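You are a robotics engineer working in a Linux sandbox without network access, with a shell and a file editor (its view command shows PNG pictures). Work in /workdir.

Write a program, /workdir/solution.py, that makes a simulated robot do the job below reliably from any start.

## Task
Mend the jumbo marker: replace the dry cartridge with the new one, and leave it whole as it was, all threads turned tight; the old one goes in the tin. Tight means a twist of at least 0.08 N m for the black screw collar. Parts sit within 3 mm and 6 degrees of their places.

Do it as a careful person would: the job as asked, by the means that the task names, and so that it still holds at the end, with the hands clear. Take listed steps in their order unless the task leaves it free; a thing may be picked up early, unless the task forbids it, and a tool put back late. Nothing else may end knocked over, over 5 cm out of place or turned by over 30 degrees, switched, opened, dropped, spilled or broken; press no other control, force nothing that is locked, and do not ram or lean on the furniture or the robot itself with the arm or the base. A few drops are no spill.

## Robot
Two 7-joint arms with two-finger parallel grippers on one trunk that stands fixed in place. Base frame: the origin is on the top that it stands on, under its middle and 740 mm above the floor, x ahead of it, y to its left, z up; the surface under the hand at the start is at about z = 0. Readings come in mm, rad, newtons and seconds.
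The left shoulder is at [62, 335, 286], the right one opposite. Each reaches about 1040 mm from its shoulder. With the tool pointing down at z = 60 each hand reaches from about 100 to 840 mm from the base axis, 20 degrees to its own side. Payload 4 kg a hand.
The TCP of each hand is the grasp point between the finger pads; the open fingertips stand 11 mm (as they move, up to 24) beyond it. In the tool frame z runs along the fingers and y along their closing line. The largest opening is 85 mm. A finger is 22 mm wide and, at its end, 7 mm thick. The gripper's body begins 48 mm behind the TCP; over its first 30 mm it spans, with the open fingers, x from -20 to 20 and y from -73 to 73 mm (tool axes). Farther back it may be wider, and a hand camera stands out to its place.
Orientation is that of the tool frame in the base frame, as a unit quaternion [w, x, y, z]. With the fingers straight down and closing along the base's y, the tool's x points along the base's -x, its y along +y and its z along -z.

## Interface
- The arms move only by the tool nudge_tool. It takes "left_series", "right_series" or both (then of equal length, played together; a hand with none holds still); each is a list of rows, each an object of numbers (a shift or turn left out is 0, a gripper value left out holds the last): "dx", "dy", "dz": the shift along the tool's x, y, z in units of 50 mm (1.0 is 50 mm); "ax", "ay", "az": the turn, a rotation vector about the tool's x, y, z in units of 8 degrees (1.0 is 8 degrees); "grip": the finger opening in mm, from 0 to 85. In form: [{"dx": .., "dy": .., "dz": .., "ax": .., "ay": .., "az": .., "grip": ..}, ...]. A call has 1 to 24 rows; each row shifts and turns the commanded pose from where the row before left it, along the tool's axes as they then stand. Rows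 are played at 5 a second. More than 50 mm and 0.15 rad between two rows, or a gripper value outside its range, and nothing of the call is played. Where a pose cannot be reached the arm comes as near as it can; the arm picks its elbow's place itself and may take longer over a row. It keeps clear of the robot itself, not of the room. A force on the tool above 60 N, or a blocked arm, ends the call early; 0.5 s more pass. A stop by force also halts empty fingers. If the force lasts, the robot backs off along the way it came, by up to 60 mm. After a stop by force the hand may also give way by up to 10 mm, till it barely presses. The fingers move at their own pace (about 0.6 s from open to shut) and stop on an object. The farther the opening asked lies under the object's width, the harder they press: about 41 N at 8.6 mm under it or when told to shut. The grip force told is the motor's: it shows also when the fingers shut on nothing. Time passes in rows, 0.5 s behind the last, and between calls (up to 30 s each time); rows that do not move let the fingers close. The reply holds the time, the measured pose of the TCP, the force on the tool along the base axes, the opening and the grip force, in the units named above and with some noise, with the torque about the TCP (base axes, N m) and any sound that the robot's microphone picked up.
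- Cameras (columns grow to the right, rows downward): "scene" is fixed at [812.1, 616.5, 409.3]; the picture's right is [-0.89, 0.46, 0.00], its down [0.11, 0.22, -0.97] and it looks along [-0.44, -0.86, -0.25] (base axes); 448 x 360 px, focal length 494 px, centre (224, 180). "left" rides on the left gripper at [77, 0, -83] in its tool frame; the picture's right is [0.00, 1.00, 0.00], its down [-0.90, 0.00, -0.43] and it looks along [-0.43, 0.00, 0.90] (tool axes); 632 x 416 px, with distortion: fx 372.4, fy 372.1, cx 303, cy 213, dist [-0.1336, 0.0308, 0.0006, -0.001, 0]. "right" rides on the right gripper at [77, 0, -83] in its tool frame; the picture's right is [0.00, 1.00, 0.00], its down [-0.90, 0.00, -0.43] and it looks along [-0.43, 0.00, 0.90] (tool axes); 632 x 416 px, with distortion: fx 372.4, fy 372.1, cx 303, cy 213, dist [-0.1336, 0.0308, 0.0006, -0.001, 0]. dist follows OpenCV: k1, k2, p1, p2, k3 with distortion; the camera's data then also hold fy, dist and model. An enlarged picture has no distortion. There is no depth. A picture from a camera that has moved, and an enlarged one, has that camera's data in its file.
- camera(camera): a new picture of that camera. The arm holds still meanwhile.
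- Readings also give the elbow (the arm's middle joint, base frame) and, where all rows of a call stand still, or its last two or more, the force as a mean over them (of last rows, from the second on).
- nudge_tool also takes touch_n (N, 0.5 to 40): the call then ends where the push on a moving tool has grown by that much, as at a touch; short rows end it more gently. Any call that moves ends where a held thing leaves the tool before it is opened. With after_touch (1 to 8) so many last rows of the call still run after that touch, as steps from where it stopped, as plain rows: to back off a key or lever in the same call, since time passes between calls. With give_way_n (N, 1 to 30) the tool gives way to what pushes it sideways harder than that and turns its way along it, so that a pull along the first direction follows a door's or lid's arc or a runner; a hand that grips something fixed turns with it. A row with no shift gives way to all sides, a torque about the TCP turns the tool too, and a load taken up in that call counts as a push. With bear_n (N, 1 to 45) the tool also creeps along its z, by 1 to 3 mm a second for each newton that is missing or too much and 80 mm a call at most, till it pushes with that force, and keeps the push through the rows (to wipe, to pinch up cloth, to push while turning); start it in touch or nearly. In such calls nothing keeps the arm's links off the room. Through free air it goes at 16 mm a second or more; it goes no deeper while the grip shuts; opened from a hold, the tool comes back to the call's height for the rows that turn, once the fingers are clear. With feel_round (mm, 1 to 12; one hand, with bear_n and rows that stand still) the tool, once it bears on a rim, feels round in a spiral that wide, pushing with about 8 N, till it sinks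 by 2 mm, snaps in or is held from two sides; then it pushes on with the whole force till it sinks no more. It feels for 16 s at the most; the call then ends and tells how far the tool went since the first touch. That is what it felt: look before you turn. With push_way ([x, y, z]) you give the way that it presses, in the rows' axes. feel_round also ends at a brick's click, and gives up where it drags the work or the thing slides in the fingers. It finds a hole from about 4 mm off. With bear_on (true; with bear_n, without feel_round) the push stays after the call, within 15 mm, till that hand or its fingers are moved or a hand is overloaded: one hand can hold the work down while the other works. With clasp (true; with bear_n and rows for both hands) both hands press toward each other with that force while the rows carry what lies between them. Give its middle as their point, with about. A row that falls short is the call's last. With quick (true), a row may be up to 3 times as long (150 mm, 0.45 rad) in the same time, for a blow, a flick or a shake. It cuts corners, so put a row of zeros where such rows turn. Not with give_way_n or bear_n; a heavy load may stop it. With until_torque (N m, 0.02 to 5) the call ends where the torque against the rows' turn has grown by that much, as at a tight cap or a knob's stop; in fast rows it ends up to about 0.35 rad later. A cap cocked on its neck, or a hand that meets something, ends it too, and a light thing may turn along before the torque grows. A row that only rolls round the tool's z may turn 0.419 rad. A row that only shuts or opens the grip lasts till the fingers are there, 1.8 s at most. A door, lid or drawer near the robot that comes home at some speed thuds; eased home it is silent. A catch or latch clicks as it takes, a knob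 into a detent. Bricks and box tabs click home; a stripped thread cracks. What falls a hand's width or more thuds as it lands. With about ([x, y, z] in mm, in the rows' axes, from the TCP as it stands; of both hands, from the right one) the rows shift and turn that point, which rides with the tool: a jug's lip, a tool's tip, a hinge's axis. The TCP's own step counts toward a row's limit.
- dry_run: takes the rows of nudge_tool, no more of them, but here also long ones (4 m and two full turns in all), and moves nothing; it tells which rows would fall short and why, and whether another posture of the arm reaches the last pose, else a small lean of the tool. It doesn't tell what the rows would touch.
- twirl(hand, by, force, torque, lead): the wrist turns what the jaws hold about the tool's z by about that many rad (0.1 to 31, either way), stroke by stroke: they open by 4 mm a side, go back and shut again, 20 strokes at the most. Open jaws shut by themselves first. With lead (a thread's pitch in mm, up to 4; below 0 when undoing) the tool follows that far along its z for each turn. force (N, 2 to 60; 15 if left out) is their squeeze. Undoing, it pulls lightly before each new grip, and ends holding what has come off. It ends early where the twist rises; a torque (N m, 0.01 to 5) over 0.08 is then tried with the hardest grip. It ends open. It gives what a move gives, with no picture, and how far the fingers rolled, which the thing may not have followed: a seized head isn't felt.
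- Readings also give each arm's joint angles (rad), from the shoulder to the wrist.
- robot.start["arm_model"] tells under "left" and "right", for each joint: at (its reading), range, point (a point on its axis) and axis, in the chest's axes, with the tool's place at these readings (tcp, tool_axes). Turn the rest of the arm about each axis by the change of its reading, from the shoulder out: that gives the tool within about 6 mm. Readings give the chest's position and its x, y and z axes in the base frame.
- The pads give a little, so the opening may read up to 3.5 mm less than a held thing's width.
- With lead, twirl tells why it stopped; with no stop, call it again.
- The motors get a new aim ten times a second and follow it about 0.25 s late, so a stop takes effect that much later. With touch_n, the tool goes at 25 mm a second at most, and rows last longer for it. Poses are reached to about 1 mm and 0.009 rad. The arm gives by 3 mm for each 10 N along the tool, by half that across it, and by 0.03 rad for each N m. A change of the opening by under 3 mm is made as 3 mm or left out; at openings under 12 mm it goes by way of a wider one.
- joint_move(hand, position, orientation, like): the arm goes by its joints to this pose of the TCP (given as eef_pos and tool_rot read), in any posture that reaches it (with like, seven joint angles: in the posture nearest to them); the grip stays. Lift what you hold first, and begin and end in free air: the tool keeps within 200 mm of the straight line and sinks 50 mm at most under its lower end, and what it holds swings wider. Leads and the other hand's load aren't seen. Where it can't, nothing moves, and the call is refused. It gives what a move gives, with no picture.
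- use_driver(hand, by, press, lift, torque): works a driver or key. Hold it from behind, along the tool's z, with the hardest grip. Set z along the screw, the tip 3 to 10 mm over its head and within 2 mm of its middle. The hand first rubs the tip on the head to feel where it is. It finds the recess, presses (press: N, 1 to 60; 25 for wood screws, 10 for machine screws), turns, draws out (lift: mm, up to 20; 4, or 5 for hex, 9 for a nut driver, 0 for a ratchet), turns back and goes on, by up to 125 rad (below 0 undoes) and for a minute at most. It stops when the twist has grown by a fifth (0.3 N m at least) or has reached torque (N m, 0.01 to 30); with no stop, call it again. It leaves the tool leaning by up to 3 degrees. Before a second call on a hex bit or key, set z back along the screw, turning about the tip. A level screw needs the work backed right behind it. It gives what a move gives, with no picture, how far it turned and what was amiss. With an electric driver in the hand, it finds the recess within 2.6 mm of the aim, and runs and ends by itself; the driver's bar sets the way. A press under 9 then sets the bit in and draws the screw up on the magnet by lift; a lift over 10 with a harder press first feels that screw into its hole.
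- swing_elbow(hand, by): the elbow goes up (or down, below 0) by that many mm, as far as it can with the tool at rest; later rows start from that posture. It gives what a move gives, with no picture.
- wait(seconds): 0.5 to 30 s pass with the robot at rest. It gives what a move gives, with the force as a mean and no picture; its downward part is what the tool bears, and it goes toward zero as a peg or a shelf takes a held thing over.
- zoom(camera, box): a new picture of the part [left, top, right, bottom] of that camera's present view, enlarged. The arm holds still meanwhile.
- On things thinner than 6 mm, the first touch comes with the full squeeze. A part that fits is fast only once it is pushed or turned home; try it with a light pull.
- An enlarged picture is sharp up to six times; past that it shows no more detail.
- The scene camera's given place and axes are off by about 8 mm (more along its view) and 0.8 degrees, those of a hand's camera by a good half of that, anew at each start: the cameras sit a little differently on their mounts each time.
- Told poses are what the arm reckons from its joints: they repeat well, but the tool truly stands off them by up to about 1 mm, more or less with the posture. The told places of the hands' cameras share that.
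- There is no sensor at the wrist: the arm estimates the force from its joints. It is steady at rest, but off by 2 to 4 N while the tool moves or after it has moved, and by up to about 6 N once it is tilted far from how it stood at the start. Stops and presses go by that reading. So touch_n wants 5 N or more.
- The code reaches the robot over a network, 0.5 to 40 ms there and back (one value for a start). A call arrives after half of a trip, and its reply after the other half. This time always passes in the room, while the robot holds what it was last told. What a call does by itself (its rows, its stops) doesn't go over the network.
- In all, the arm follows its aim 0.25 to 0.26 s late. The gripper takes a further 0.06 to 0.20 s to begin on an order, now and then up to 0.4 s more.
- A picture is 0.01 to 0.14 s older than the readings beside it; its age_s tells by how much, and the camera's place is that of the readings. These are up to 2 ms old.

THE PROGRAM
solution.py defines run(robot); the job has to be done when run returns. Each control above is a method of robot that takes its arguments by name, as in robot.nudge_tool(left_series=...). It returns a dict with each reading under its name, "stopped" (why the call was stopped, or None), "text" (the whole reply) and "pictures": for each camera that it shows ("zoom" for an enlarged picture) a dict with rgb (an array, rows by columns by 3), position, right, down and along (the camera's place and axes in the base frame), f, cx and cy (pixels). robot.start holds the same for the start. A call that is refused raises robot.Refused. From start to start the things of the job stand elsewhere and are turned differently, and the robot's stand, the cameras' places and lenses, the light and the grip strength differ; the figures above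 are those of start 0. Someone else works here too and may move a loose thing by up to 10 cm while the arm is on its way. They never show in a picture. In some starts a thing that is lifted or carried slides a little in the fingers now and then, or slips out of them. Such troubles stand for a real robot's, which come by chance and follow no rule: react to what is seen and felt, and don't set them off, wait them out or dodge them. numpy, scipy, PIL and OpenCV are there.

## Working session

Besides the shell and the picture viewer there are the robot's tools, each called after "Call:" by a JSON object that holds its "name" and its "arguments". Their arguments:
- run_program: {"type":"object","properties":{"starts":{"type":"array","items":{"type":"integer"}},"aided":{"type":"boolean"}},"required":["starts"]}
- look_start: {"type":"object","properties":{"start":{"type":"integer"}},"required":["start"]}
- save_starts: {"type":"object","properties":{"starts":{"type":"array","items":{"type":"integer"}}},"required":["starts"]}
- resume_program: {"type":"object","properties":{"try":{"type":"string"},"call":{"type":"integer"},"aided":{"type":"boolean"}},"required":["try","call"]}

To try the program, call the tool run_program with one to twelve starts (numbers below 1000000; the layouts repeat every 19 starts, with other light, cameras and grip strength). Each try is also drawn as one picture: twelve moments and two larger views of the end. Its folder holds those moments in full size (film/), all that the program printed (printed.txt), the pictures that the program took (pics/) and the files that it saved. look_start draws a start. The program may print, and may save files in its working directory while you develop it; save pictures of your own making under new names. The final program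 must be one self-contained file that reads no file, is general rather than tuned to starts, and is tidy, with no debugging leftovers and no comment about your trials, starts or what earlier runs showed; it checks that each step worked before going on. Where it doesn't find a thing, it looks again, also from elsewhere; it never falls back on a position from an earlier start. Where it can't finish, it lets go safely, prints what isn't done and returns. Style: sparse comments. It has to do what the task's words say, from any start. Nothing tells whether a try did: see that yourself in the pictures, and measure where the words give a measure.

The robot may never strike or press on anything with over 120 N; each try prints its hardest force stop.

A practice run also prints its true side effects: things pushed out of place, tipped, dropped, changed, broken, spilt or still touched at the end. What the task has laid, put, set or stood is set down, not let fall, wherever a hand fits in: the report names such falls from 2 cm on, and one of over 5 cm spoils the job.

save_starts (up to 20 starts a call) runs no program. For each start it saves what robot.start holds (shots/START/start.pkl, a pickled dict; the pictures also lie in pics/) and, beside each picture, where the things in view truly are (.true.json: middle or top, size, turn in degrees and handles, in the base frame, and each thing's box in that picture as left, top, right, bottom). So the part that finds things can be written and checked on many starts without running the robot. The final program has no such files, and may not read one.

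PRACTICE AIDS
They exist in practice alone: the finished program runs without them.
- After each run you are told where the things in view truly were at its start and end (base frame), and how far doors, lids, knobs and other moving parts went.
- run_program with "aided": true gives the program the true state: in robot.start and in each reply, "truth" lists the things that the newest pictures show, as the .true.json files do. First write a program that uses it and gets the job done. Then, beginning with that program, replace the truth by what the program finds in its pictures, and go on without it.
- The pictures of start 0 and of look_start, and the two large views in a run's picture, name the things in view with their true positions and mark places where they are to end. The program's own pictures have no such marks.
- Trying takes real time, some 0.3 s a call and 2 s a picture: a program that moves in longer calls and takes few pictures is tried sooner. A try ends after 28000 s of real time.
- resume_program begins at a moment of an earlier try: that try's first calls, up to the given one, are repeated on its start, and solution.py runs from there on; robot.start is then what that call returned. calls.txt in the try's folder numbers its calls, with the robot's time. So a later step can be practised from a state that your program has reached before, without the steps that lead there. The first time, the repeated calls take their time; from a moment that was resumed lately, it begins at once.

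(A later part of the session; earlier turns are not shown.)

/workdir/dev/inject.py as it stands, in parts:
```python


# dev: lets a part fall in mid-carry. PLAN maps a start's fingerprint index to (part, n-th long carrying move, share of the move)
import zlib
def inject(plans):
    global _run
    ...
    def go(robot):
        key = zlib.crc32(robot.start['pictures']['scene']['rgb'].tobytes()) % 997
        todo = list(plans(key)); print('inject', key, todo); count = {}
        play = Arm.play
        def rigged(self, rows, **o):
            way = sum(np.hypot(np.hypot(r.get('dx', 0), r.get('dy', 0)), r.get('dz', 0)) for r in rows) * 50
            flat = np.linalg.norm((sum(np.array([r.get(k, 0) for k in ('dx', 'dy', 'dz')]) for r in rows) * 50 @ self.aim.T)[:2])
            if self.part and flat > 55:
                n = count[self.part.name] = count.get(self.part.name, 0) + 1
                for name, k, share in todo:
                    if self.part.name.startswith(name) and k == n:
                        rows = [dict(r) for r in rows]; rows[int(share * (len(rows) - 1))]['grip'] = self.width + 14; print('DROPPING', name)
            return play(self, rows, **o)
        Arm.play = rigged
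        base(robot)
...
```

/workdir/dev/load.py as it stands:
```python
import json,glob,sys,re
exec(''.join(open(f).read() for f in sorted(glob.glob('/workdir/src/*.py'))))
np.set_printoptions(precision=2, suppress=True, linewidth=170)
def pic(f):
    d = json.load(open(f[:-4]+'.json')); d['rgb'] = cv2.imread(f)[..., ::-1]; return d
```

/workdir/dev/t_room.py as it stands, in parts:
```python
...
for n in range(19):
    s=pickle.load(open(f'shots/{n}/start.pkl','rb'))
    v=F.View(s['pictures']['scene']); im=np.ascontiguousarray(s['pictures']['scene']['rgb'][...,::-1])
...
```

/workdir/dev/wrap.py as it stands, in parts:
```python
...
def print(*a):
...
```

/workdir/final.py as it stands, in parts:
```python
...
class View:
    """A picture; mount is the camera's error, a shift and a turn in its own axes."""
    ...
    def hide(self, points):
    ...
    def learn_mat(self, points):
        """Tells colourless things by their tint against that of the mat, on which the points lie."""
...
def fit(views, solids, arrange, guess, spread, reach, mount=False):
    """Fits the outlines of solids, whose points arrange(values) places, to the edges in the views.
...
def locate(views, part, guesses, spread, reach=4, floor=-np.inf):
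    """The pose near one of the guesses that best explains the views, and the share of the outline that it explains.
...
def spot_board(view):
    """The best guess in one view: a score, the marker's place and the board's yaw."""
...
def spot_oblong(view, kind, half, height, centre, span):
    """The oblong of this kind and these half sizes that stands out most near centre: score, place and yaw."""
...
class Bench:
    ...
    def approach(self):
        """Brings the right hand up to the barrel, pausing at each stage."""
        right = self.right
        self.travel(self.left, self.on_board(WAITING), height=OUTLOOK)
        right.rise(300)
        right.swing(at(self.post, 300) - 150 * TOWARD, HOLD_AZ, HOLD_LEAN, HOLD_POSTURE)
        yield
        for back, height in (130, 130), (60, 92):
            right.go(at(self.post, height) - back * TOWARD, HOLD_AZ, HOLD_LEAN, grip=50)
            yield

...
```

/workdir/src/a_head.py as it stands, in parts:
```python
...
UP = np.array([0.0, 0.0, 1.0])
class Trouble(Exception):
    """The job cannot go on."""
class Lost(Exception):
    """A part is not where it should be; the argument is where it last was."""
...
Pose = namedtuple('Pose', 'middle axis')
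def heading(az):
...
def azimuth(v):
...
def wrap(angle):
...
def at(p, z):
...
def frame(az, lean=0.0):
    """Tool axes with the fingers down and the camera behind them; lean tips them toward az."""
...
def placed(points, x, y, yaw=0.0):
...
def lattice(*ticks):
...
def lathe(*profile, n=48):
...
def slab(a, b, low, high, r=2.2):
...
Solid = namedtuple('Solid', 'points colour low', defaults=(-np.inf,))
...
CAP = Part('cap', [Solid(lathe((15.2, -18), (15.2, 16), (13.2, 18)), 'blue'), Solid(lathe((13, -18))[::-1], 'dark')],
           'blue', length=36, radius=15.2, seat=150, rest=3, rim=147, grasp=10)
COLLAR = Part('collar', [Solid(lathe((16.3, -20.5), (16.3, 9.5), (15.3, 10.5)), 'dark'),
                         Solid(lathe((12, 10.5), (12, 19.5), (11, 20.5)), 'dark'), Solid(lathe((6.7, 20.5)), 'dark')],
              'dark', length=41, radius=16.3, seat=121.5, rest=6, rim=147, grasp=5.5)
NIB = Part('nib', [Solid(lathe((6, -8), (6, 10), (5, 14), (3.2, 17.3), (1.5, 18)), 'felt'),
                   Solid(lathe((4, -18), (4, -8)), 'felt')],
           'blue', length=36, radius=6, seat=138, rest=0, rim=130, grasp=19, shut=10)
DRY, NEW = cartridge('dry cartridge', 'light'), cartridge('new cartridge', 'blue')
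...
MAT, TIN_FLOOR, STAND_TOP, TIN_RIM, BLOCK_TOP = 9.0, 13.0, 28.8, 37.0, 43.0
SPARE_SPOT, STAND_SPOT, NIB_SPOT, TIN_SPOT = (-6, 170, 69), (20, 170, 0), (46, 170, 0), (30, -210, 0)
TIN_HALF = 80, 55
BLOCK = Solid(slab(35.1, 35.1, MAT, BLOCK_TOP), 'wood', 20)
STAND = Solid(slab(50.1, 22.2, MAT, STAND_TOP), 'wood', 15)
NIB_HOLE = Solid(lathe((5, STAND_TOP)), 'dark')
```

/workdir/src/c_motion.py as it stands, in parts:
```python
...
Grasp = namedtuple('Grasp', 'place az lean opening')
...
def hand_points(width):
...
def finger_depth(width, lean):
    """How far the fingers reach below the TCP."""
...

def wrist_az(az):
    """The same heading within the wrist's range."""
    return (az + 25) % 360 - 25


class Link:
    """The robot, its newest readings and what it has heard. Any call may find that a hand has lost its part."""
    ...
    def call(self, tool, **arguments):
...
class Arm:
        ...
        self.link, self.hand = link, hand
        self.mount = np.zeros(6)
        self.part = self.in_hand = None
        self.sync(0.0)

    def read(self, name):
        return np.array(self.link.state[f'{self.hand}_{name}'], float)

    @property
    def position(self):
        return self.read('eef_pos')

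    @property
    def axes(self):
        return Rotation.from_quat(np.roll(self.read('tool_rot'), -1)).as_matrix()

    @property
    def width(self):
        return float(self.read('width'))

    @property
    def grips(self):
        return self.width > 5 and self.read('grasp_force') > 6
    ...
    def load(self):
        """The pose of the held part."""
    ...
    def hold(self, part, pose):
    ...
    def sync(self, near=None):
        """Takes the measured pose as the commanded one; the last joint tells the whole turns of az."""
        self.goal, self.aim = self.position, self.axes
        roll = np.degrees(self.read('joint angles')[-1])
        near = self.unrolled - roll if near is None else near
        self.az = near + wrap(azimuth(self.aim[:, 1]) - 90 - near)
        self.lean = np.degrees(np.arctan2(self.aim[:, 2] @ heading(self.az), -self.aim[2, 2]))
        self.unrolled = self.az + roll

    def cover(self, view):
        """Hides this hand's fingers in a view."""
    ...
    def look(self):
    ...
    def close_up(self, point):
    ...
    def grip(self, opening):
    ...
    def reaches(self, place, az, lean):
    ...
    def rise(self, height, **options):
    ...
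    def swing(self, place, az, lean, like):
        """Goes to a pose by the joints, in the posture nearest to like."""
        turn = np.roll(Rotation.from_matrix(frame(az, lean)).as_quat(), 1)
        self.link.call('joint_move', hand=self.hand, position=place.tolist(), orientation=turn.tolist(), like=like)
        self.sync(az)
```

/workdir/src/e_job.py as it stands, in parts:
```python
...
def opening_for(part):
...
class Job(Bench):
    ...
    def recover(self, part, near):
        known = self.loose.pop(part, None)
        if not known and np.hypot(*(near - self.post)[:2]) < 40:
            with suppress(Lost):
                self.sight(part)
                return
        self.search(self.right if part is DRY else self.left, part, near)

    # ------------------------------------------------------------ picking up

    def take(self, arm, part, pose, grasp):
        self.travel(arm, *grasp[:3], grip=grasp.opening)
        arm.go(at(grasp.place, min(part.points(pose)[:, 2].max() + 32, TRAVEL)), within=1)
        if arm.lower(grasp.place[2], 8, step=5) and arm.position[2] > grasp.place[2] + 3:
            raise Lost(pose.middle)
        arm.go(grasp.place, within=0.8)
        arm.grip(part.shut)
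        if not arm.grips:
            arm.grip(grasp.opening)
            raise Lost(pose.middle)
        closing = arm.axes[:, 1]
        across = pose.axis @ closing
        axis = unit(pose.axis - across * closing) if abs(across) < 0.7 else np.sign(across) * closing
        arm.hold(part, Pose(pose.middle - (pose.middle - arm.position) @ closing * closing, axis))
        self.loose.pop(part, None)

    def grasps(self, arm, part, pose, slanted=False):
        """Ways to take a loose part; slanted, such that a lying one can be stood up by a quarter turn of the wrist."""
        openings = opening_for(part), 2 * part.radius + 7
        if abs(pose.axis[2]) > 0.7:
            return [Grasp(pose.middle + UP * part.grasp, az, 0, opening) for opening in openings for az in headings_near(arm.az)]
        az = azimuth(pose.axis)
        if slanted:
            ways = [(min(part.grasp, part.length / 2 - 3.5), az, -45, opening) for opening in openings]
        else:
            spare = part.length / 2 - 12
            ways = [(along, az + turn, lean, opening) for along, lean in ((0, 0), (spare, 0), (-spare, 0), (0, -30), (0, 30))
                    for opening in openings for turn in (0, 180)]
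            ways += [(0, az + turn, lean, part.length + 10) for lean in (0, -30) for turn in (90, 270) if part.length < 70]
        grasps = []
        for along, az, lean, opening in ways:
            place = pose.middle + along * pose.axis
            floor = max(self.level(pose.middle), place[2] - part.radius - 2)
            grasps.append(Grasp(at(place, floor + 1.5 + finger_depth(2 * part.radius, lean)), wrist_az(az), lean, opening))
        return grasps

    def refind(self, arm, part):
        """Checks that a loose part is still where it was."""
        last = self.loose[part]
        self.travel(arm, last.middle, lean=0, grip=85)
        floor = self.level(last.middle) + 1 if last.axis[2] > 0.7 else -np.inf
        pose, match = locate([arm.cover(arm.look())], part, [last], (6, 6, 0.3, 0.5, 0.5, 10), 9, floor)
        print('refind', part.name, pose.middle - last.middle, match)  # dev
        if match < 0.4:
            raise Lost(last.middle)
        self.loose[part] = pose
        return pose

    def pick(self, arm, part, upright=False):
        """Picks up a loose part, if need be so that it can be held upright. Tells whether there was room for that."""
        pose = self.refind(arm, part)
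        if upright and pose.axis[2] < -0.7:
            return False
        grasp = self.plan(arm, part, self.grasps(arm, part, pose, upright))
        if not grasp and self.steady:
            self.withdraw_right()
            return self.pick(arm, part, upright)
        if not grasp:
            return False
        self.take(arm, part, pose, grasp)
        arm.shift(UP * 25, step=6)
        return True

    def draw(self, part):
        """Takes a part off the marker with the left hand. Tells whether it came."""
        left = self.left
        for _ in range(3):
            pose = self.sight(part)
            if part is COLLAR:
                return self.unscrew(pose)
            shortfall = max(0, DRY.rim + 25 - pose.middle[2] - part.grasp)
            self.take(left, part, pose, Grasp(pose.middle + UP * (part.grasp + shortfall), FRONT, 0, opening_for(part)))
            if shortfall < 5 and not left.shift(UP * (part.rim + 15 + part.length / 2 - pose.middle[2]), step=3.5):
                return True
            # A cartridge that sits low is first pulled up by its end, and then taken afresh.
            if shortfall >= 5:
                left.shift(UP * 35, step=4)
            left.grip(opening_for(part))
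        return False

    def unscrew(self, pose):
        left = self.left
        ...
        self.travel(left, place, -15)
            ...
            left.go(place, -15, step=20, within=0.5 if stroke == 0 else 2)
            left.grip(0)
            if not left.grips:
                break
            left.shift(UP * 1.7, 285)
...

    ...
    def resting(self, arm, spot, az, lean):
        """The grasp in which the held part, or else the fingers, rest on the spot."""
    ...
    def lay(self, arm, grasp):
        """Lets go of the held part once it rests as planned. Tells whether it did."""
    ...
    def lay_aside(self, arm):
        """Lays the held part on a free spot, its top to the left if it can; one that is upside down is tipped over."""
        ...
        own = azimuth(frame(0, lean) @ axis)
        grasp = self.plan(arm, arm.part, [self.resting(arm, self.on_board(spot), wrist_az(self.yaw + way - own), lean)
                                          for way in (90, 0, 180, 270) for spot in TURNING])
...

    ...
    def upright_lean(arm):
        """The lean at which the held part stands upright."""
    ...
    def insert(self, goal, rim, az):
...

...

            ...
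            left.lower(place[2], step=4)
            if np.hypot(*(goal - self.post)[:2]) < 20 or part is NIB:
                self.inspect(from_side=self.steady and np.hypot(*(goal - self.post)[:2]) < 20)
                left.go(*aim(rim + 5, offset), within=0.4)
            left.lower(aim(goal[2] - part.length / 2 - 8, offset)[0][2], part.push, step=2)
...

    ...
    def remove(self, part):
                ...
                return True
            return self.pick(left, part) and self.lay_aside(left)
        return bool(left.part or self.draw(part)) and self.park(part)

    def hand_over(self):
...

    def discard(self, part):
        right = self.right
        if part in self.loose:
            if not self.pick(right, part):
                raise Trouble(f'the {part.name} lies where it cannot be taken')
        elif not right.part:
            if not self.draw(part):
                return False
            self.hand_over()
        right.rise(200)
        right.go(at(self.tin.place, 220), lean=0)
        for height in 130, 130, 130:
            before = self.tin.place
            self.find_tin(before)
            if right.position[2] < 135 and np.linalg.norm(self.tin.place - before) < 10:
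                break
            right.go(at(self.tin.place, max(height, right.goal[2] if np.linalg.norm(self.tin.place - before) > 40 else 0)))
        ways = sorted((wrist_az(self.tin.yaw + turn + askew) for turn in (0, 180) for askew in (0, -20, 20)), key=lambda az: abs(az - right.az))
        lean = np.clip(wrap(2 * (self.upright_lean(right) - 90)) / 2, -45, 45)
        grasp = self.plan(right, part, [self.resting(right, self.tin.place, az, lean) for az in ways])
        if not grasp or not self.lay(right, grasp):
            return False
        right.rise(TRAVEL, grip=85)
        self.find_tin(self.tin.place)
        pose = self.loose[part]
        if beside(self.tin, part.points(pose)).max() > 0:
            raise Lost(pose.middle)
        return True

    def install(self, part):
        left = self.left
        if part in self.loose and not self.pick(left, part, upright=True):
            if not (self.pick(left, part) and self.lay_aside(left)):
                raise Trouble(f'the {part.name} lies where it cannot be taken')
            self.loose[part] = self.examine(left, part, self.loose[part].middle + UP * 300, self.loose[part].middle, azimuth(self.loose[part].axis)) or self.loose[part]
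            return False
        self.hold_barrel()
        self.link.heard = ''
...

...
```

View /workdir/v/room.png

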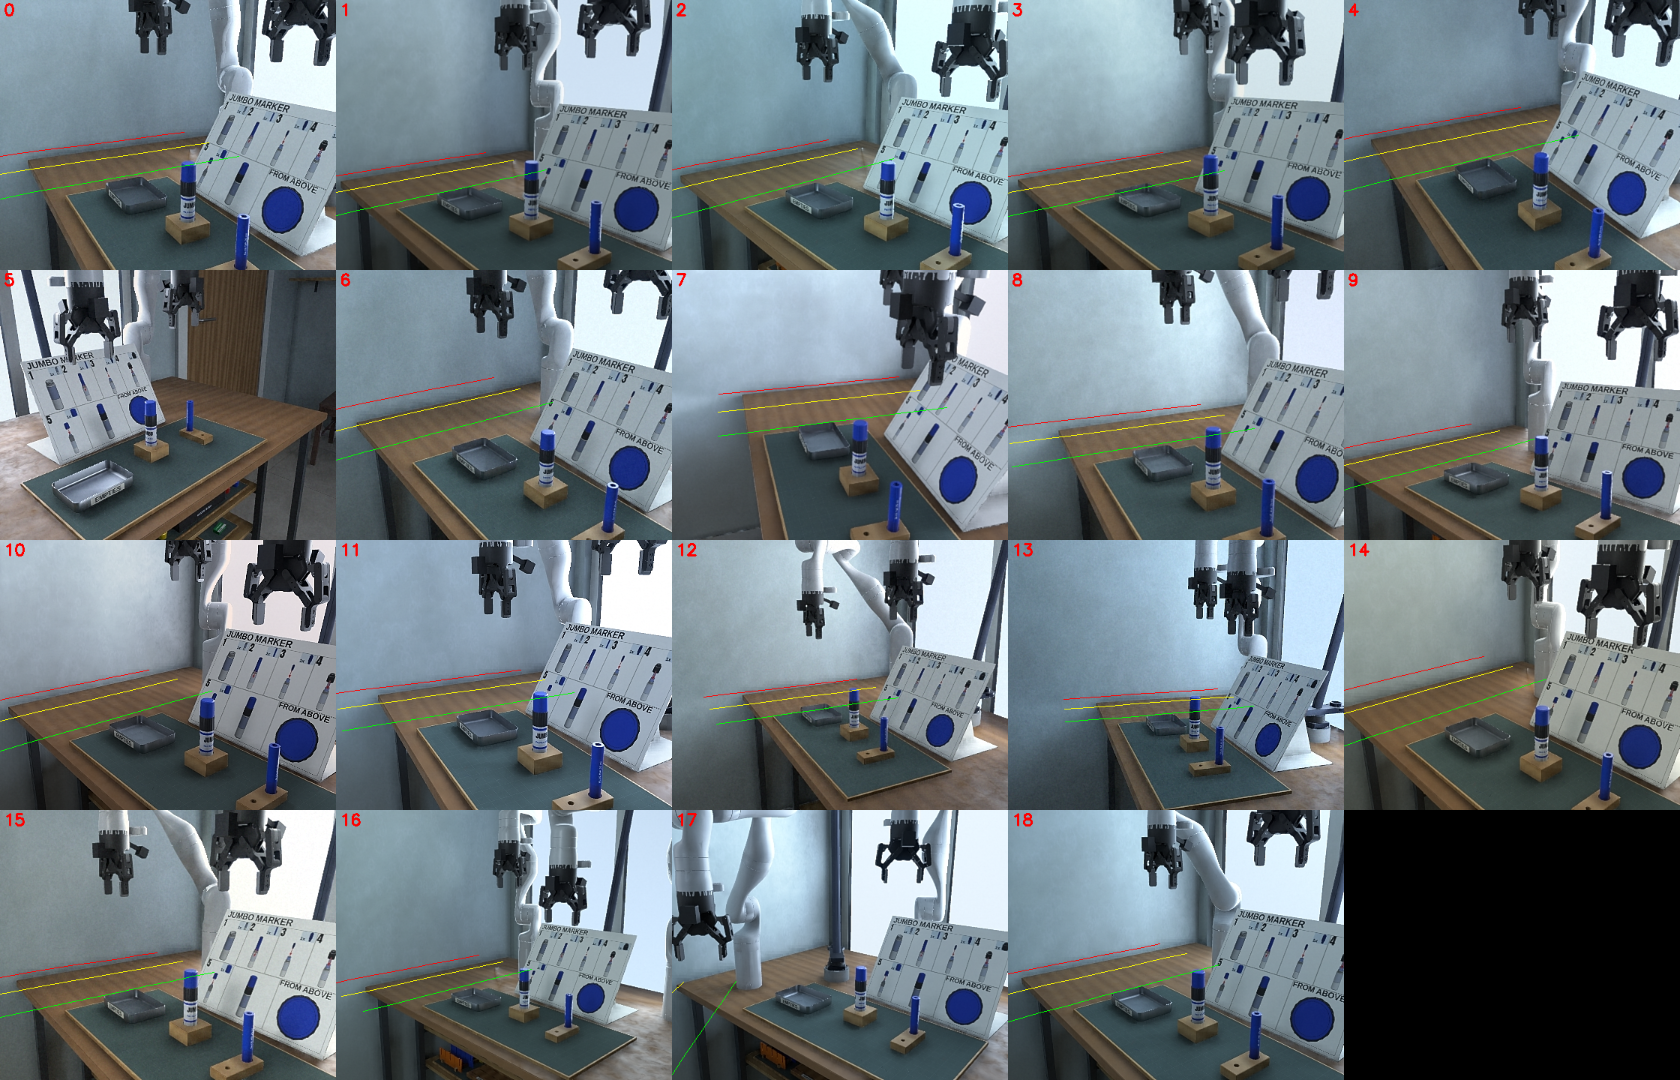

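```bash
cd /workdir && cp -r src old/src_v2a && python3 - <<'EOF'
import re
def sub(path, pairs):
    s = open(path).read()
    for a, b in pairs:
        assert s.count(a) == 1, (path, a, s.count(a))
        s = s.replace(a, b)
    open(path, 'w').write(s)

sub('src/c_motion.py', [
('''def wrist_az(az):
    """The same heading within the wrist's range."""
    return (az + 25) % 360 - 25


''', ''),
('''    @property
    def grips(self):''', '''    @property
    def roll(self):
        """How far az lies under the middle of the wrist's range."""
        return np.degrees(self.read('joint angles')[-1]) * (1 if self.hand == 'left' else -1)

    @property
    def grips(self):'''),
('''        roll = np.degrees(self.read('joint angles')[-1])
        near = self.unrolled - roll if near is None else near
''', '''        near = self.unrolled - self.roll if near is None else near
'''),
('''        self.unrolled = self.az + roll
''', '''        self.unrolled = self.az + self.roll

    def in_range(self, *headings):
        """The same headings within the wrist's range, those near its middle first."""
        middle = self.az + self.roll
        return [middle + turn for turn in sorted(wrap(np.array(headings) - middle), key=abs)]
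'''),
('''        turn = np.roll(Rotation.from_matrix(frame(az, lean)).as_quat(), 1)
        self.link.call('joint_move', hand=self.hand, position=place.tolist(), orientation=turn.tolist(), like=like)
        self.sync(az)
''', '''        turn = np.roll(Rotation.from_matrix(frame(az, lean)).as_quat(), 1)
        move = dict(hand=self.hand, position=place.tolist(), orientation=turn.tolist(), like=like)
        try:
            self.link.call('joint_move', **move)
        except self.link.robot.Refused:
            self.go(place, az, lean)
            self.link.call('joint_move', **move)
        self.sync(az)
'''),
])
EOF
cat > src/d_job.py <<'EOF'


# ---------------------------------------------------------------- the work place

Box = namedtuple('Box', 'place yaw half top')

FRONT, TOWARD = 15.0, heading(105)
HOLD_AZ, HOLD_LEAN, HOLD_HEIGHT = -75.0, -80.0, 80.0
HOLD_POSTURE = [-0.2, 0.7, 0.0, 1.8, 1.6, -1.0, 0.0]
RIGHT_REST = np.array([380.0, -520.0, 380.0])
TRAVEL, OUTLOOK, OVERVIEW = 210.0, 270.0, 330.0
PARKING = (70, 80, 0), (125, 140, 0), (40, 245, 0), (120, 230, 0)
TURNING = (-60, 90, 0), (115, 60, 0), (135, 220, 0), (-50, 240, 0)
WAITING = 60, 200, 0
OUTLOOKS = (30, 0, 0), (30, 200, 0), (30, -200, 0), (170, 100, 0), (170, -100, 0), (-80, 100, 0), (-80, -100, 0)
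TRIES = 6


def beside(box, points):
    """How far the points lie outside the box, seen from above."""
    out = np.abs(placed(points - at(box.place, 0), 0, 0, -box.yaw)[..., :2]) - box.half
    return np.linalg.norm(np.maximum(out, 0), axis=-1) + np.minimum(out.max(-1), 0)


def proven(hits, shown):
    return (hits / np.maximum(shown, 20)).min() > 0.4


class Bench:
    """Where things are, and how the hands get about among them."""

    def __init__(self, robot):
        self.link = Link(robot)
        self.left, self.right = self.link.arms
        self.origin = self.yaw = self.post = self.axis = self.nib_hole = self.tin = None
        self.loose = {}
        self.steady = False

    def on_board(self, spot):
        return placed(spot, *self.origin[:2], self.yaw)

    def surfaces(self):
        fixed = ((30, 0, 0), (155, 320), MAT), (STAND_SPOT, (50, 22), STAND_TOP), ((0, 0, 0), (35, 35), BLOCK_TOP)
        return [Box(self.on_board(spot), self.yaw, half, top) for spot, half, top in fixed] + [self.tin]

    def level(self, place):
        return max([box.top for box in self.surfaces() if beside(box, place) < 0], default=0.0)

    def right_hand(self):
        """The room that the right hand takes up while it holds the barrel."""
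        return [Box(self.post - back * TOWARD, FRONT, half, top) for back, half, top in ((25, (52, 45), 105), (220, (48, 160), 215))]

    def obstacles(self, but):
        leaflet = [Box(self.on_board((x, 0, 0)), self.yaw, (half, 330), top) for x, half, top in ((-175, 30, 80), (-280, 75, 270))]
        walls = [Box(placed(side * way * (*TIN_HALF, 0), *self.tin.place[:2], self.tin.yaw), self.tin.yaw, (1 - way[:2]) * TIN_HALF + 3, TIN_RIM)
                 for side in (-1, 1) for way in np.eye(3)[:2]]
        parts = [Box(pose.middle, azimuth(pose.axis), (max(part.radius, np.hypot(*pose.axis[:2]) * part.length / 2), part.radius),
                     part.points(pose)[:, 2].max()) for part, pose in self.loose.items() if part is not but]
        marker = Box(self.post, 0, (15, 15), 170)
        return self.surfaces() + leaflet + walls + parts + [marker] + (self.right_hand() if self.steady else [])

    def plan(self, arm, part, grasps):
        """The first grasp in reach with room to spare, or else the roomiest; None if none will do."""
        rooms = []
        for grasp in grasps:
            points = hand_points(grasp.opening)
            if arm.part:
                points = np.vstack([points, part.points(arm.in_hand)])
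            points = grasp.place + points @ frame(grasp.az, grasp.lean).T
            support = self.level(points[points[:, 2].argmin()] if arm.part else self.loose[part].middle if part else grasp.place)
            rooms.append(min([8] + [np.maximum(beside(box, points), points[:, 2] - box.top).min()
                                    for box in self.obstacles(part) if box.top > support + 3]))
        for k in np.argsort(-np.array(rooms), kind='stable'):
            if rooms[k] > 1 and arm.reaches(*grasps[k][:3]):
                return grasps[k]

    def travel(self, arm, place, az=None, lean=None, height=TRAVEL, **options):
        """Goes to above a place, high enough for a held part to pass over everything."""
        height = max(height, 245) if arm.part in (DRY, NEW) else height
        arm.rise(height)
        arm.go(at(place, height), az, lean, **options)

    # ------------------------------------------------------------ finding things

    def find_board(self):
        views = [View(picture) for picture in self.link.state['pictures'].values()]
        for place in (450, 100, 400), (350, 250, 400), (550, 0, 400), None:
            score, self.origin, self.yaw = max(map(spot_board, views), key=lambda guess: guess[0])
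            if score > 0.25:
                return
            if place is None:
                raise Trouble('the marker is not to be seen')
            self.left.go(np.array(place, float), 0, 0)
            views = [self.left.look()]

    def survey(self):
        """Measures the board, what stands on it, and the errors of both hand cameras."""
        left, right = self.left, self.right
        self.find_board()
        self.travel(right, self.on_board(TIN_SPOT), 0, 0, OVERVIEW)
        self.find_tin(right, self.on_board(TIN_SPOT))
        solids = [Solid(CAP.solids[0].points + UP * CAP.seat, 'blue', 134), Solid(NEW.solids[0].points + SPARE_SPOT, 'blue', 45),
                  BLOCK, STAND, NIB_HOLE]
        spread = np.r_[8, 8, 8, 1, 1, 1, 60, 60, 20, [0.6] * 6]

        def arrange(v):
            cap, spare, stand = (at(v[k:], 0) for k in (9, 11, 13))
            return [placed(solid.points + play, *v[6:9]) for solid, play in zip(solids, (cap, spare, 0, stand, stand))]

        for attempt in range(3):
            self.travel(left, self.on_board((30 * attempt, 70, 0)), 30 * attempt, 0, OVERVIEW)
            views = [left.look()]
            score, origin, yaw = spot_board(views[0])
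            if score < 0.2:
                continue
            values, *_ = fit(views, solids, arrange, np.r_[np.zeros(6), origin[:2], yaw, np.zeros(6)], spread / 2, 20, mount=True)
            for spot, turn in ((0, 60, 250), 60), ((0, 110, 230), 120), ((0, 130, 215), 180), ((0, 20, 215), 180), ((0, 0, 215), 0):
                self.origin, self.yaw = at(values[6:], 0), values[8]
                left.go(self.on_board(spot), FRONT + turn)
                views.append(left.look())
                values, hits, shown = fit(views, solids, arrange, values, spread, 14, mount=True)
            print('survey', values, hits / shown)  # dev
            if not proven(hits[:3], shown[:3]):
                continue
            left.mount[:], self.origin, self.yaw = values[:6], at(values[6:], 0), values[8]
            self.post = self.axis = self.on_board(at(values[9:], 0))
            self.loose[NEW] = Pose(self.on_board(at(values[11:], 0) + SPARE_SPOT), UP)
            self.nib_hole = self.on_board(at(values[13:], 0) + NIB_SPOT)
            views, scene, right.mount[:] = [], arrange(values)[:4], 0
            for _ in self.approach():
                views.append(right.look())
                right.mount[:], hits, shown = fit(views, solids[:4], lambda v: scene, right.mount, spread[:6],
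                                                  20 if len(views) == 1 else 9, mount=True)
            print('right', right.mount, hits / shown)  # dev
            if proven(hits[:3], shown[:3]):
                return self.clasp()
            self.withdraw_right()
        raise Trouble('the marker could not be measured')

    def follow_board(self):
        """Takes account of how far the board has slid, with all that is on it."""
        left, solids = self.left, [BLOCK, STAND]
        self.travel(left, self.on_board((30, 90, 0)), FRONT, height=OUTLOOK)
        view = left.cover(left.look())
        values, *found = fit([view], solids, lambda v: [placed(solid.points, *v) for solid in solids],
                             (*self.origin[:2], self.yaw), (10, 10, 3), 14)
        print('board', values - (*self.origin[:2], self.yaw), found[0] / found[1])  # dev

        def moved(point):
            return placed(point - self.origin, *values[:2], values[2] - self.yaw)

        if proven(*found) and max(np.linalg.norm(moved(point) - point) for point in (self.post, self.nib_hole)) > 2:
            self.post, self.axis, self.nib_hole = map(moved, (self.post, self.axis, self.nib_hole))
            self.tin = self.tin._replace(place=moved(self.tin.place))
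            self.loose = {part: pose._replace(middle=moved(pose.middle)) for part, pose in self.loose.items()}
            self.origin, self.yaw = at(values, 0), values[2]

    def screened(self, arm, but=None):
        """A new view in which the fingers, the marker and the other parts are hidden."""
        view = arm.cover(arm.look())
        view.hide(self.origin + lathe((18, BLOCK_TOP), (18, 170)))
        for part, pose in {**self.loose, **({arm.part: arm.load} if arm.part else {})}.items():
            if part is not but:
                view.hide(part.points(pose))
        view.learn_mat(self.on_board(lattice(range(-110, 171, 10), range(-300, 301, 10), MAT)))
        return view

    def find_tin(self, arm, near):
        for spot in None, (0, 0, 0), (80, 0, 0), (0, -80, 0), (-80, 60, 0):
            if spot:
                self.travel(arm, self.on_board(np.add(TIN_SPOT, spot)), height=OVERVIEW)
            score, place, yaw = spot_oblong(self.screened(arm), 'grey', TIN_HALF, TIN_RIM - 1, near, 160)
            print('tin', score, place, yaw)  # dev
            if score > 0.38:
                self.tin = Box(place, yaw, TIN_HALF, TIN_FLOOR)
                return
        raise Trouble('the tin is not to be seen')

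    def search(self, part, near):
        """Looks for a part that got away, with the right hand out of the way."""
        left = self.left
        self.withdraw_right()
        for spot, az in [(near, FRONT), (near, FRONT + 180)] + [(self.on_board(spot), az) for az in (FRONT, FRONT + 180) for spot in OUTLOOKS]:
            left.rise(TRAVEL)
            if not left.reaches(at(spot, OUTLOOK), az, 0):
                continue
            self.travel(left, spot, az, 0, OUTLOOK, grip=85)
            view = self.screened(left, part)
            for _ in range(2):
                score, place, yaw = spot_oblong(view, part.kind, (part.length / 2, part.radius), MAT + part.radius, spot, 220)
                print('spotted', part.name, score, place, yaw)  # dev
                if score < 0.3:
                    break
                pose = self.examine(part, view.place, place, yaw)
                if pose:
                    self.loose[part] = pose
                    return
                view.hide(place + lathe((part.length / 2 + 8, 0)))
        raise Trouble(f'the {part.name} is lost')

    def examine(self, part, eye, place, yaw):
        """The pose of what was spotted from eye, if it is the part."""
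        left = self.left

        def on_ray(height):
            for level in BLOCK_TOP, STAND_TOP, TIN_FLOOR, MAT, 0:
                middle = eye + (place - eye) * (eye[2] - level - height) / (eye[2] - place[2])
                if self.level(middle) >= level:
                    return middle

        def close_ups(point, *headings):
            for az in left.in_range(*headings):
                stand = self.plan(left, None, [Grasp(at(point, TRAVEL) - back * heading(az), az, 0, 85) for back in (110, 60, 0)])
                if stand:
                    self.travel(left, *stand[:3], grip=85)
                    yield left.close_up(point)

        lying, standing = on_ray(part.radius), on_ray(part.length / 2)
        views = list(close_ups(lying, 0, 90))
        guesses = [Pose(lying, heading(yaw + turn)) for turn in range(0, 360, 45)] + [Pose(standing, UP), Pose(standing, -UP)]
        pose, match = locate(views, part, guesses, (10, 10, 4, 4, 4, 20), 14) if views else (None, 0)
        print('examined', pose, match)  # dev
        if match < 0.4:
            return None
        views += close_ups(pose.middle, azimuth(pose.axis), azimuth(pose.axis) + 180)
        senses = [Pose(pose.middle, side * pose.axis) for side in (1, -1)]
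        votes = [sum(locate([view], part, [sense], (2, 2, 1, 1, 1, 3))[1] for view in views) for sense in senses]
        pose, match = locate(views, part, [senses[np.argmax(votes)]], (3, 3, 3, 3, 3, 5))
        print('votes', np.array(votes), pose, match)  # dev
        return pose if max(votes) > 0.45 * len(views) else None

    def sight(self, part):
        """The pose of a part on the marker."""
        left, right = self.left, self.right
        self.hold_barrel()
        guesses = [Pose(at(self.axis, height), UP) for height in np.arange(part.seat, part.rim + part.length / 2 + 1, 5)]
        for az in FRONT, FRONT + 60:
            self.travel(left, self.axis, az, 0, grip=50)
            views = [left.cover(left.look()), left.cover(right.cover(right.look()))]
            pose, match = locate(views, part, guesses, (1, 1, 3, 0.3, 0.3, 0.3), floor=0 if part in (CAP, COLLAR) else part.rim + 1)
            print('sight', part.name, pose.middle - at(self.post, part.seat), match)  # dev
            if match > 0.36:
                if pose.middle[2] < part.seat + 3:
                    self.axis = at(pose.middle, 0)
                return pose
        raise Lost(self.axis)

    def inspect(self, from_side=False):
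        """Measures how the part sits in the left hand; the right camera sees it only just above the marker."""
        left, right = self.left, self.right
        views = [left.look()] + ([left.cover(right.cover(right.look()))] if from_side else [])
        middle, axis = left.load
        guesses = [Pose(middle - slide * axis, axis) for slide in (0, 5, -5, 10, 15)]
        play = 1.5 if from_side else 0.3
        pose, match = locate(views, left.part, guesses, (play, play, 4, 1.5, 1.5, 1.5))
        print('inspect', left.part.name, pose.middle - middle, np.degrees(pose.axis[:2]), match)  # dev
        if match > 0.42:
            left.hold(left.part, pose)

    # ------------------------------------------------------------ the right hand on the barrel

    def make_way(self):
        self.travel(self.left, self.on_board(WAITING), height=OUTLOOK)
        self.right.rise(300)

    def approach(self):
        """Brings the right hand up to the barrel, pausing at each stage."""
        right = self.right
        self.make_way()
        right.swing(at(self.post, 300) - 150 * TOWARD, HOLD_AZ, HOLD_LEAN, HOLD_POSTURE)
        yield
        for back, height in (130, 130), (60, 92):
            right.go(at(self.post, height) - back * TOWARD, HOLD_AZ, HOLD_LEAN, grip=50)
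            yield

    def clasp(self):
        right = self.right
        right.go(at(self.post, HOLD_HEIGHT) - 8 * frame(HOLD_AZ, HOLD_LEAN)[:, 2], step=15, within=0.4)
        right.grip(0)
        self.steady = True
        if abs(right.width - 29) > 4:
            raise Trouble('the barrel is not between the right fingers')

    def hold_barrel(self):
        if not self.steady:
            self.follow_board()
            list(self.approach())
            self.clasp()

    def release_barrel(self):
        if self.steady:
            self.steady = False
            self.right.grip(50)
            self.right.shift(12 * UP - 70 * TOWARD, step=25)

    def withdraw_right(self):
        if np.linalg.norm(self.right.position - RIGHT_REST) > 10:
            self.make_way() if not self.steady else self.travel(self.left, self.on_board(WAITING), height=OUTLOOK)
            self.release_barrel()
            self.right.rise(300)
            self.right.go(RIGHT_REST, HOLD_AZ, -30)
EOF
python3 - <<'EOF'
def sub(path, pairs):
    s = open(path).read()
    for a, b in pairs:
        assert s.count(a) == 1, (path, a, s.count(a))
        s = s.replace(a, b)
    open(path, 'w').write(s)
sub('/workdir/src/d_job.py', [
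('''        self.travel(self.left, self.on_board(WAITING), height=OUTLOOK)
        self.right.rise(300)

    def approach''', '''        self.travel(self.left, self.on_board(WAITING), height=OUTLOOK)
        self.release_barrel()
        self.right.rise(300)

    def approach'''),
('''            self.make_way() if not self.steady else self.travel(self.left, self.on_board(WAITING), height=OUTLOOK)
            self.release_barrel()
            self.right.rise(300)
''', '''            self.make_way()
'''),
])
sub('/workdir/src/a_head.py', [
('''STAND = Solid(slab(50.1, 22.2, MAT, STAND_TOP), 'wood', 15)
NIB_HOLE = Solid(lathe((5, STAND_TOP)), 'dark')''', '''STAND = Solid(slab(50.1, 22.2, MAT, STAND_TOP) + STAND_SPOT, 'wood', 15)
NIB_HOLE = Solid(lathe((5, STAND_TOP)) + NIB_SPOT, 'dark')'''),
])
sub('/workdir/src/e_job.py', [
('''        known = self.loose.pop(part, None)
        if not known and np.hypot(*(near - self.post)[:2]) < 40:''', '''        self.left.grip(np.clip(self.left.width, opening_for(part), 85))
        known = self.loose.pop(part, None)
        if not known and self.steady and self.over_marker(near):'''),
('''        self.search(self.right if part is DRY else self.left, part, near)
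''', '''        self.search(part, near)

    def over_marker(self, place):
        return np.hypot(*(place - self.post)[:2]) < 30
'''),
('''    def take(self, arm, part, pose, grasp):
''', '''    def take(self, part, pose, grasp):
        arm = self.left
'''),
('''    def grasps(self, arm, part, pose, slanted=False):
        """Ways to take a loose part; slanted, such that a lying one can be stood up by a quarter turn of the wrist."""
''', '''    def grasps(self, part, pose, slanted=False):
        """Ways to take a loose part; slanted, such that a lying one can be stood up by a quarter turn of the wrist."""
        arm = self.left
'''),
('''            ways = [(min(part.grasp, part.length / 2 - 3.5), az, -45, opening) for opening in openings]
''', '''            ways = [(min(part.grasp, part.length / 2 - 3.5), *arm.in_range(az), -45, opening) for opening in openings]
'''),
('''            ways = [(along, az + turn, lean, opening) for along, lean in ((0, 0), (spare, 0), (-spare, 0), (0, -30), (0, 30))
                    for opening in openings for turn in (0, 180)]
            ways += [(0, az + turn, lean, part.length + 10) for lean in (0, -30) for turn in (90, 270) if part.length < 70]
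''', '''            ways = [(along, way, lean, opening) for along, lean in ((0, 0), (spare, 0), (-spare, 0), (0, -30), (0, 30))
                    for opening in openings for way in arm.in_range(az, az + 180)]
            ways += [(0, way, lean, part.length + 10) for lean in (0, -30) for way in arm.in_range(az + 90, az - 90) if part.length < 70]
'''),
('''finger_depth(2 * part.radius, lean)), wrist_az(az), lean, opening))''', '''finger_depth(2 * part.radius, lean)), az, lean, opening))'''),
('''    def refind(self, arm, part):
        """Checks that a loose part is still where it was."""
        last = self.loose[part]
''', '''    def refind(self, part):
        """Checks that a loose part is still where it was."""
        arm, last = self.left, self.loose[part]
'''),
('''    def pick(self, arm, part, upright=False):''', '''    def pick(self, part, upright=False):'''),
('''        pose = self.refind(arm, part)''', '''        pose = self.refind(part)'''),
('''        grasp = self.plan(arm, part, self.grasps(arm, part, pose, upright))''', '''        grasp = self.plan(self.left, part, self.grasps(part, pose, upright))'''),
('''            return self.pick(arm, part, upright)''', '''            return self.pick(part, upright)'''),
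('''        self.take(arm, part, pose, grasp)
        arm.shift(UP * 25, step=6)''', '''        self.take(part, pose, grasp)
        self.left.shift(UP * 25, step=6)'''),
('''self.take(left, part, pose, Grasp(''', '''self.take(part, pose, Grasp('''),
('''self.resting(arm, self.on_board(spot), wrist_az(self.yaw + way - own), lean)''', '''self.resting(arm, self.on_board(spot), *arm.in_range(self.yaw + way - own), lean)'''),
('''            if np.hypot(*(goal - self.post)[:2]) < 20 or part is NIB:
                self.inspect(from_side=self.steady and np.hypot(*(goal - self.post)[:2]) < 20)
''', '''            if self.over_marker(goal) or part is NIB:
                self.inspect(from_side=self.over_marker(goal))
'''),
('''            left.grip(0)
            left.go(at(pose.middle, home + lift + 8), within=0.8)
''', '''            left.rise(home + lift + 8)
            left.grip(0)
            left.go(at(pose.middle, home + lift + 8), within=0.8)
'''),
('''            return self.pick(left, part) and self.lay_aside(left)''', '''            return self.pick(part) and self.lay_aside(left)'''),
('''        if part in self.loose and not self.pick(left, part, upright=True):
            if not (self.pick(left, part) and self.lay_aside(left)):
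                raise Trouble(f'the {part.name} lies where it cannot be taken')
            self.loose[part] = self.examine(left, part, self.loose[part].middle + UP * 300, self.loose[part].middle, azimuth(self.loose[part].axis)) or self.loose[part]
            return False
''', '''        if part in self.loose and not self.pick(part, upright=True):
            if not (self.pick(part) and self.lay_aside(left)):
                raise Trouble(f'the {part.name} lies where it cannot be taken')
            raise Lost(self.loose[part].middle)
'''),
])
s = open('/workdir/src/e_job.py').read()
a, b = s.index('    def discard(self, part):'), s.index('    def install(self, part):')
s = s[:a] + '''    def discard(self, part):
        if part in self.loose:
            self.withdraw_right()
            if not self.pick(part):
                raise Trouble(f'the {part.name} lies where it cannot be taken')
        elif not (self.left.part or self.right.part):
            if not self.draw(part):
                return False
            self.hand_over()
        arm = self.left if self.left.part else self.right
        arm.rise(TRAVEL)
        arm.go(at(self.tin.place, 220), lean=0)
        for _ in range(3):
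            before = self.tin.place
            self.find_tin(arm, before)
            shift = np.linalg.norm(self.tin.place - before)
            if arm.position[2] < 135 and shift < 10:
                break
            arm.go(at(self.tin.place, 130 if shift < 40 else arm.goal[2]))
        lean = np.clip(wrap(2 * (self.upright_lean(arm) - 90)) / 2, -45, 45)
        ways = arm.in_range(*(self.tin.yaw + turn + askew for turn in (0, 180) for askew in (0, -20, 20)))
        grasp = self.plan(arm, part, [self.resting(arm, self.tin.place, az, lean) for az in sorted(ways, key=lambda az: abs(az - arm.az))])
        if not grasp or not self.lay(arm, grasp):
            return False
        arm.rise(TRAVEL, grip=85)
        self.find_tin(arm, self.tin.place)
        pose, match = locate([arm.cover(arm.look())], part, [self.loose[part]], (6, 6, 1, 1, 1, 10), 9)
        print('in tin', pose, match)  # dev
        if beside(self.tin, part.points(pose)).max() > 0:
            raise Lost(pose.middle)
        return True

''' + s[b:]
open('/workdir/src/e_job.py', 'w').write(s)
s = open('/workdir/dev/inject.py').read()
s = s.replace("key = zlib.crc32(robot.start['pictures']['scene']['rgb'].tobytes()) % 997", "key = which(robot.start['pictures']['scene']['position'])")
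import pickle, glob, os
P = {int(os.path.basename(d)): [round(float(x)) for x in pickle.load(open(d + '/start.pkl', 'rb'))['pictures']['scene']['position']] for d in glob.glob('/workdir/shots/*') if os.path.exists(d + '/start.pkl')}
s = s.replace('import zlib\n', f'PLACES = {P}\ndef which(p): return min(PLACES, key=lambda k: np.linalg.norm(np.subtract(PLACES[k], p)))\n')
open('/workdir/dev/inject.py', 'w').write(s)
EOF
grep -n "wrist_az\|REST_POSTURE" src/*.py; grep -h "DROPPING\|inject" runs/025_start*/log.txt; grep -A1 DROPPING runs/025_start[25]/log.txt | cut -c1-200; tail -5 runs/025_start5/log.txt | cut -c1-250; ls runs/024_start2/pics | tail -50 | head -30
```

```text
      ## inject 156 []
      ## inject 733 [('cap', 2, 0.4)]
      ## DROPPING cap
      ## inject 493 []
      ## inject 184 []
      ## inject 28 [('nib', 1, 0.5)]
      ## DROPPING nib
      ## inject 762 [('nib', 2, 0.5)]
      ## inject 543 [('dry', 1, 0.2)]
      ## DROPPING dry
      ## inject 651 [('new', 2, 0.4)]
      ## DROPPING new
runs/025_start2/log.txt:      ## DROPPING cap
runs/025_start2/log.txt-298 nud l t448 [481.3,-1.6,210.2] az14.8 ln0.2 F[0.6,2.1,0.9] Tz-0.07 w44.0 g0 oz81.9 oT-0.12  >> heard: thud   {CAP(545,73,27,90,0)}
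--
runs/025_start5/log.txt:      ## DROPPING nib
runs/025_start5/log.txt-95 nud l t169 [476.1,219.7,210.0] az14.8 ln0.0 F[-0.8,0.5,-1.8] Tz-0.03 w25.6 g0 oz81.3 oT0.16  >> heard: thud   {NIB(433,166,15,8,90)}
342 nud l t546 [431.3,49.9,209.8] az14.9 ln-0.2 F[-1.3,2.6,-2.3] Tz-0.01 w65.5 g0 oz81.1 oT0.16 
343 nud l t547 [431.2,50.4,270.3] az14.9 ln-0.2 F[-0.9,1.3,-0.2] Tz-0.12 w65.5 g0 oz81.1 oT0.16 
344 nud r t548 [432.7,41.1,81.0] az-74.7 ln-80.7 F[1.5,-1.1,-2.8] Tz0.17 w49.6 g0 oz269.8 oT-0.12    {NEW(431,49,74,94,0)}
345 nud r t549 [451.1,-26.9,92.5] az-74.7 ln-80.7 F[1.6,-0.4,-3.1] Tz0.04 w49.6 g0 oz269.9 oT-0.12 
346 nud r t550 [459.0,-56.1,111.8] az-74.7 ln-80.6 F[1.9,-1.5,-3.5] Tz0.27 w49.6 g0 oz269.8 oT-0.14 
228_right.json
228_right.png
236_left.json
236_left.png
237_right.json
237_right.png
240_left.json
240_left.png
250_left.json
250_left.png
253_left.json
253_left.png
254_right.json
254_right.png
262_left.json
262_left.png
263_right.json
263_right.png
265_left.json
265_left.png
276_left.json
276_left.png
280_left.json
280_left.png
281_right.json
281_right.png
289_left.json
289_left.png
290_right.json
290_right.png
```

```bash
cd /workdir && sed -i 's/if not known and self.steady and self.over_marker(near):/if not known and self.over_marker(near):/' src/e_job.py && cat dev/t_sight.py; cat dev/t_s1.py | head -40; cat runs/024_start2/pics/236_left.json | head -c 900
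```

```text
exec(open('dev/load.py').read().replace("sorted(glob.glob('/workdir/src/*.py'))", "sorted(glob.glob('/workdir/src/[abc]*.py'))"))
import time
def runinfo(run):
    fs = sorted(glob.glob(run + '/pics/*.png'))[3:]; out = []; st = {}; mounts = {}; T = {}
    for l in open(run + '/log.txt'):
        if '{' in l: T = {**T, **{k: np.array(eval(v), float) for k, v in re.findall(r'([A-Z]+)(\([-0-9,]+\))', l.split('{')[-1])}}
        m = re.match(r'(\d+) (nud|twi|joi) (\w) t\d+ .* w(\S+) g', l)
        if m: st[m[3]] = float(m[4])
        m = re.match(r'\s+## (survey|right) \[([^]]*)\]', l)
        if m: mounts['l' if m[1] == 'survey' else 'r'] = np.array(m[2].split(), float)
        m = re.match(r'(\d+) cam (\w)', l)
        if m: out.append(dict(f=fs[len(out)], hand=m[2], w=dict(st), T=T))
    return out, mounts
def tool(v):
    R = np.column_stack([-0.9026 * v.axes[1] - 0.4305 * v.axes[2], v.axes[0], -0.4305 * v.axes[1] + 0.9026 * v.axes[2]])
    return v.place - R @ [77, 0, -83], R
def cover(view, v, w):
    p, R = tool(v)
    for box in fingers(w): view.hide(p + lattice(*box) @ R.T)
def draw(view, part, pose, floor=-1e9):
    im = np.ascontiguousarray(view.rgb[..., ::-1].astype(np.uint8)); im = cv2.resize(im, None, fx=2, fy=2, interpolation=cv2.INTER_CUBIC)
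    for s in part.solids:
        w, px, n = view.outline(posed(s.points, pose), None)
        for p in px[(w @ posed(s.points, pose))[:, 2] > floor]: cv2.circle(im, tuple(np.rint((p + .25) * 2).astype(int)), 1, (0, 0, 255), -1)
    return im[:, 350:870]
exec(open('dev/t_sight.py').read())
# picture indices (after the 3 start pictures) of left/right pairs
SIGHT = [(9, CAP, 'CAP'), (15, COLLAR, 'COL'), (21, NIB, 'NIB'), (27, DRY, 'DRY'), (29, DRY, 'DRY'), (45, NEW, 'NEW'), (50, NIB, 'NIB'), (55, COLLAR, 'COL'), (62, CAP, 'CAP'), (64, CAP, 'CAP')]
ims = []
for run in sys.argv[1:]:
    P, M = runinfo(run); L = M['l']; axis = placed(np.r_[L[9:11], 0], *L[6:9]); print(run, axis)
    for k, part, key in SIGHT:
        if k + 1 >= len(P): break
        a, b = P[k], P[k + 1]; va, vb = View(pic(a['f']), L[:6]), View(pic(b['f']), M['r'])
        cover(va, va, a['w']['l']); cover(vb, vb, b['w']['r']); cover(vb, va, a['w']['l'])
        floor = {NIB: 131, DRY: 114, NEW: 114}.get(part, -1e9); t = time.time()
        g = [Pose(at(axis, part.seat + z), UP) for z in range(0, part.rest + 10, 5)]
        pose, m = locate([va, vb], part, g, [1, 1, 3, .3, .3, .3], 4, floor)
        other = [round(locate([va, vb], q, [Pose(at(axis, q.seat + z), UP) for z in range(0, q.rest + 10, 5)], [1, 1, 3, .3, .3, .3], 4, {NIB: 131, DRY: 114, NEW: 114}.get(q, -1e9))[1], 2) for q in (CAP, COLLAR, NIB, DRY, NEW)]
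        print(' ', a['f'][-12:], key, pose.middle - at(axis, part.seat), round(m, 2), 'true', b['T'].get(key, np.zeros(3))[:3] - at(axis, part.seat), 'others', other, round(time.time() - t, 1))
        ims += [draw(vb, part, pose, floor)]
cv2.imwrite('v/m.png', cv2.resize(np.hstack([i[:700] for i in ims[:4]]), None, fx=.9, fy=.9))
{"position": [403.5, -20.3, 293.2], "right": [-0.2544, 0.9671, 0.0002], "down": [0.8729, 0.2294, 0.4307], "along": [0.4165, 0.1097, -0.9025], "f": 372.4, "cx": 303.0, "cy": 213.0, "fy": 372.1, "dist": [-0.1336, 0.0308, 0.0006, -0.001, 0], "model": "radial", "age_s": 0.04}
```

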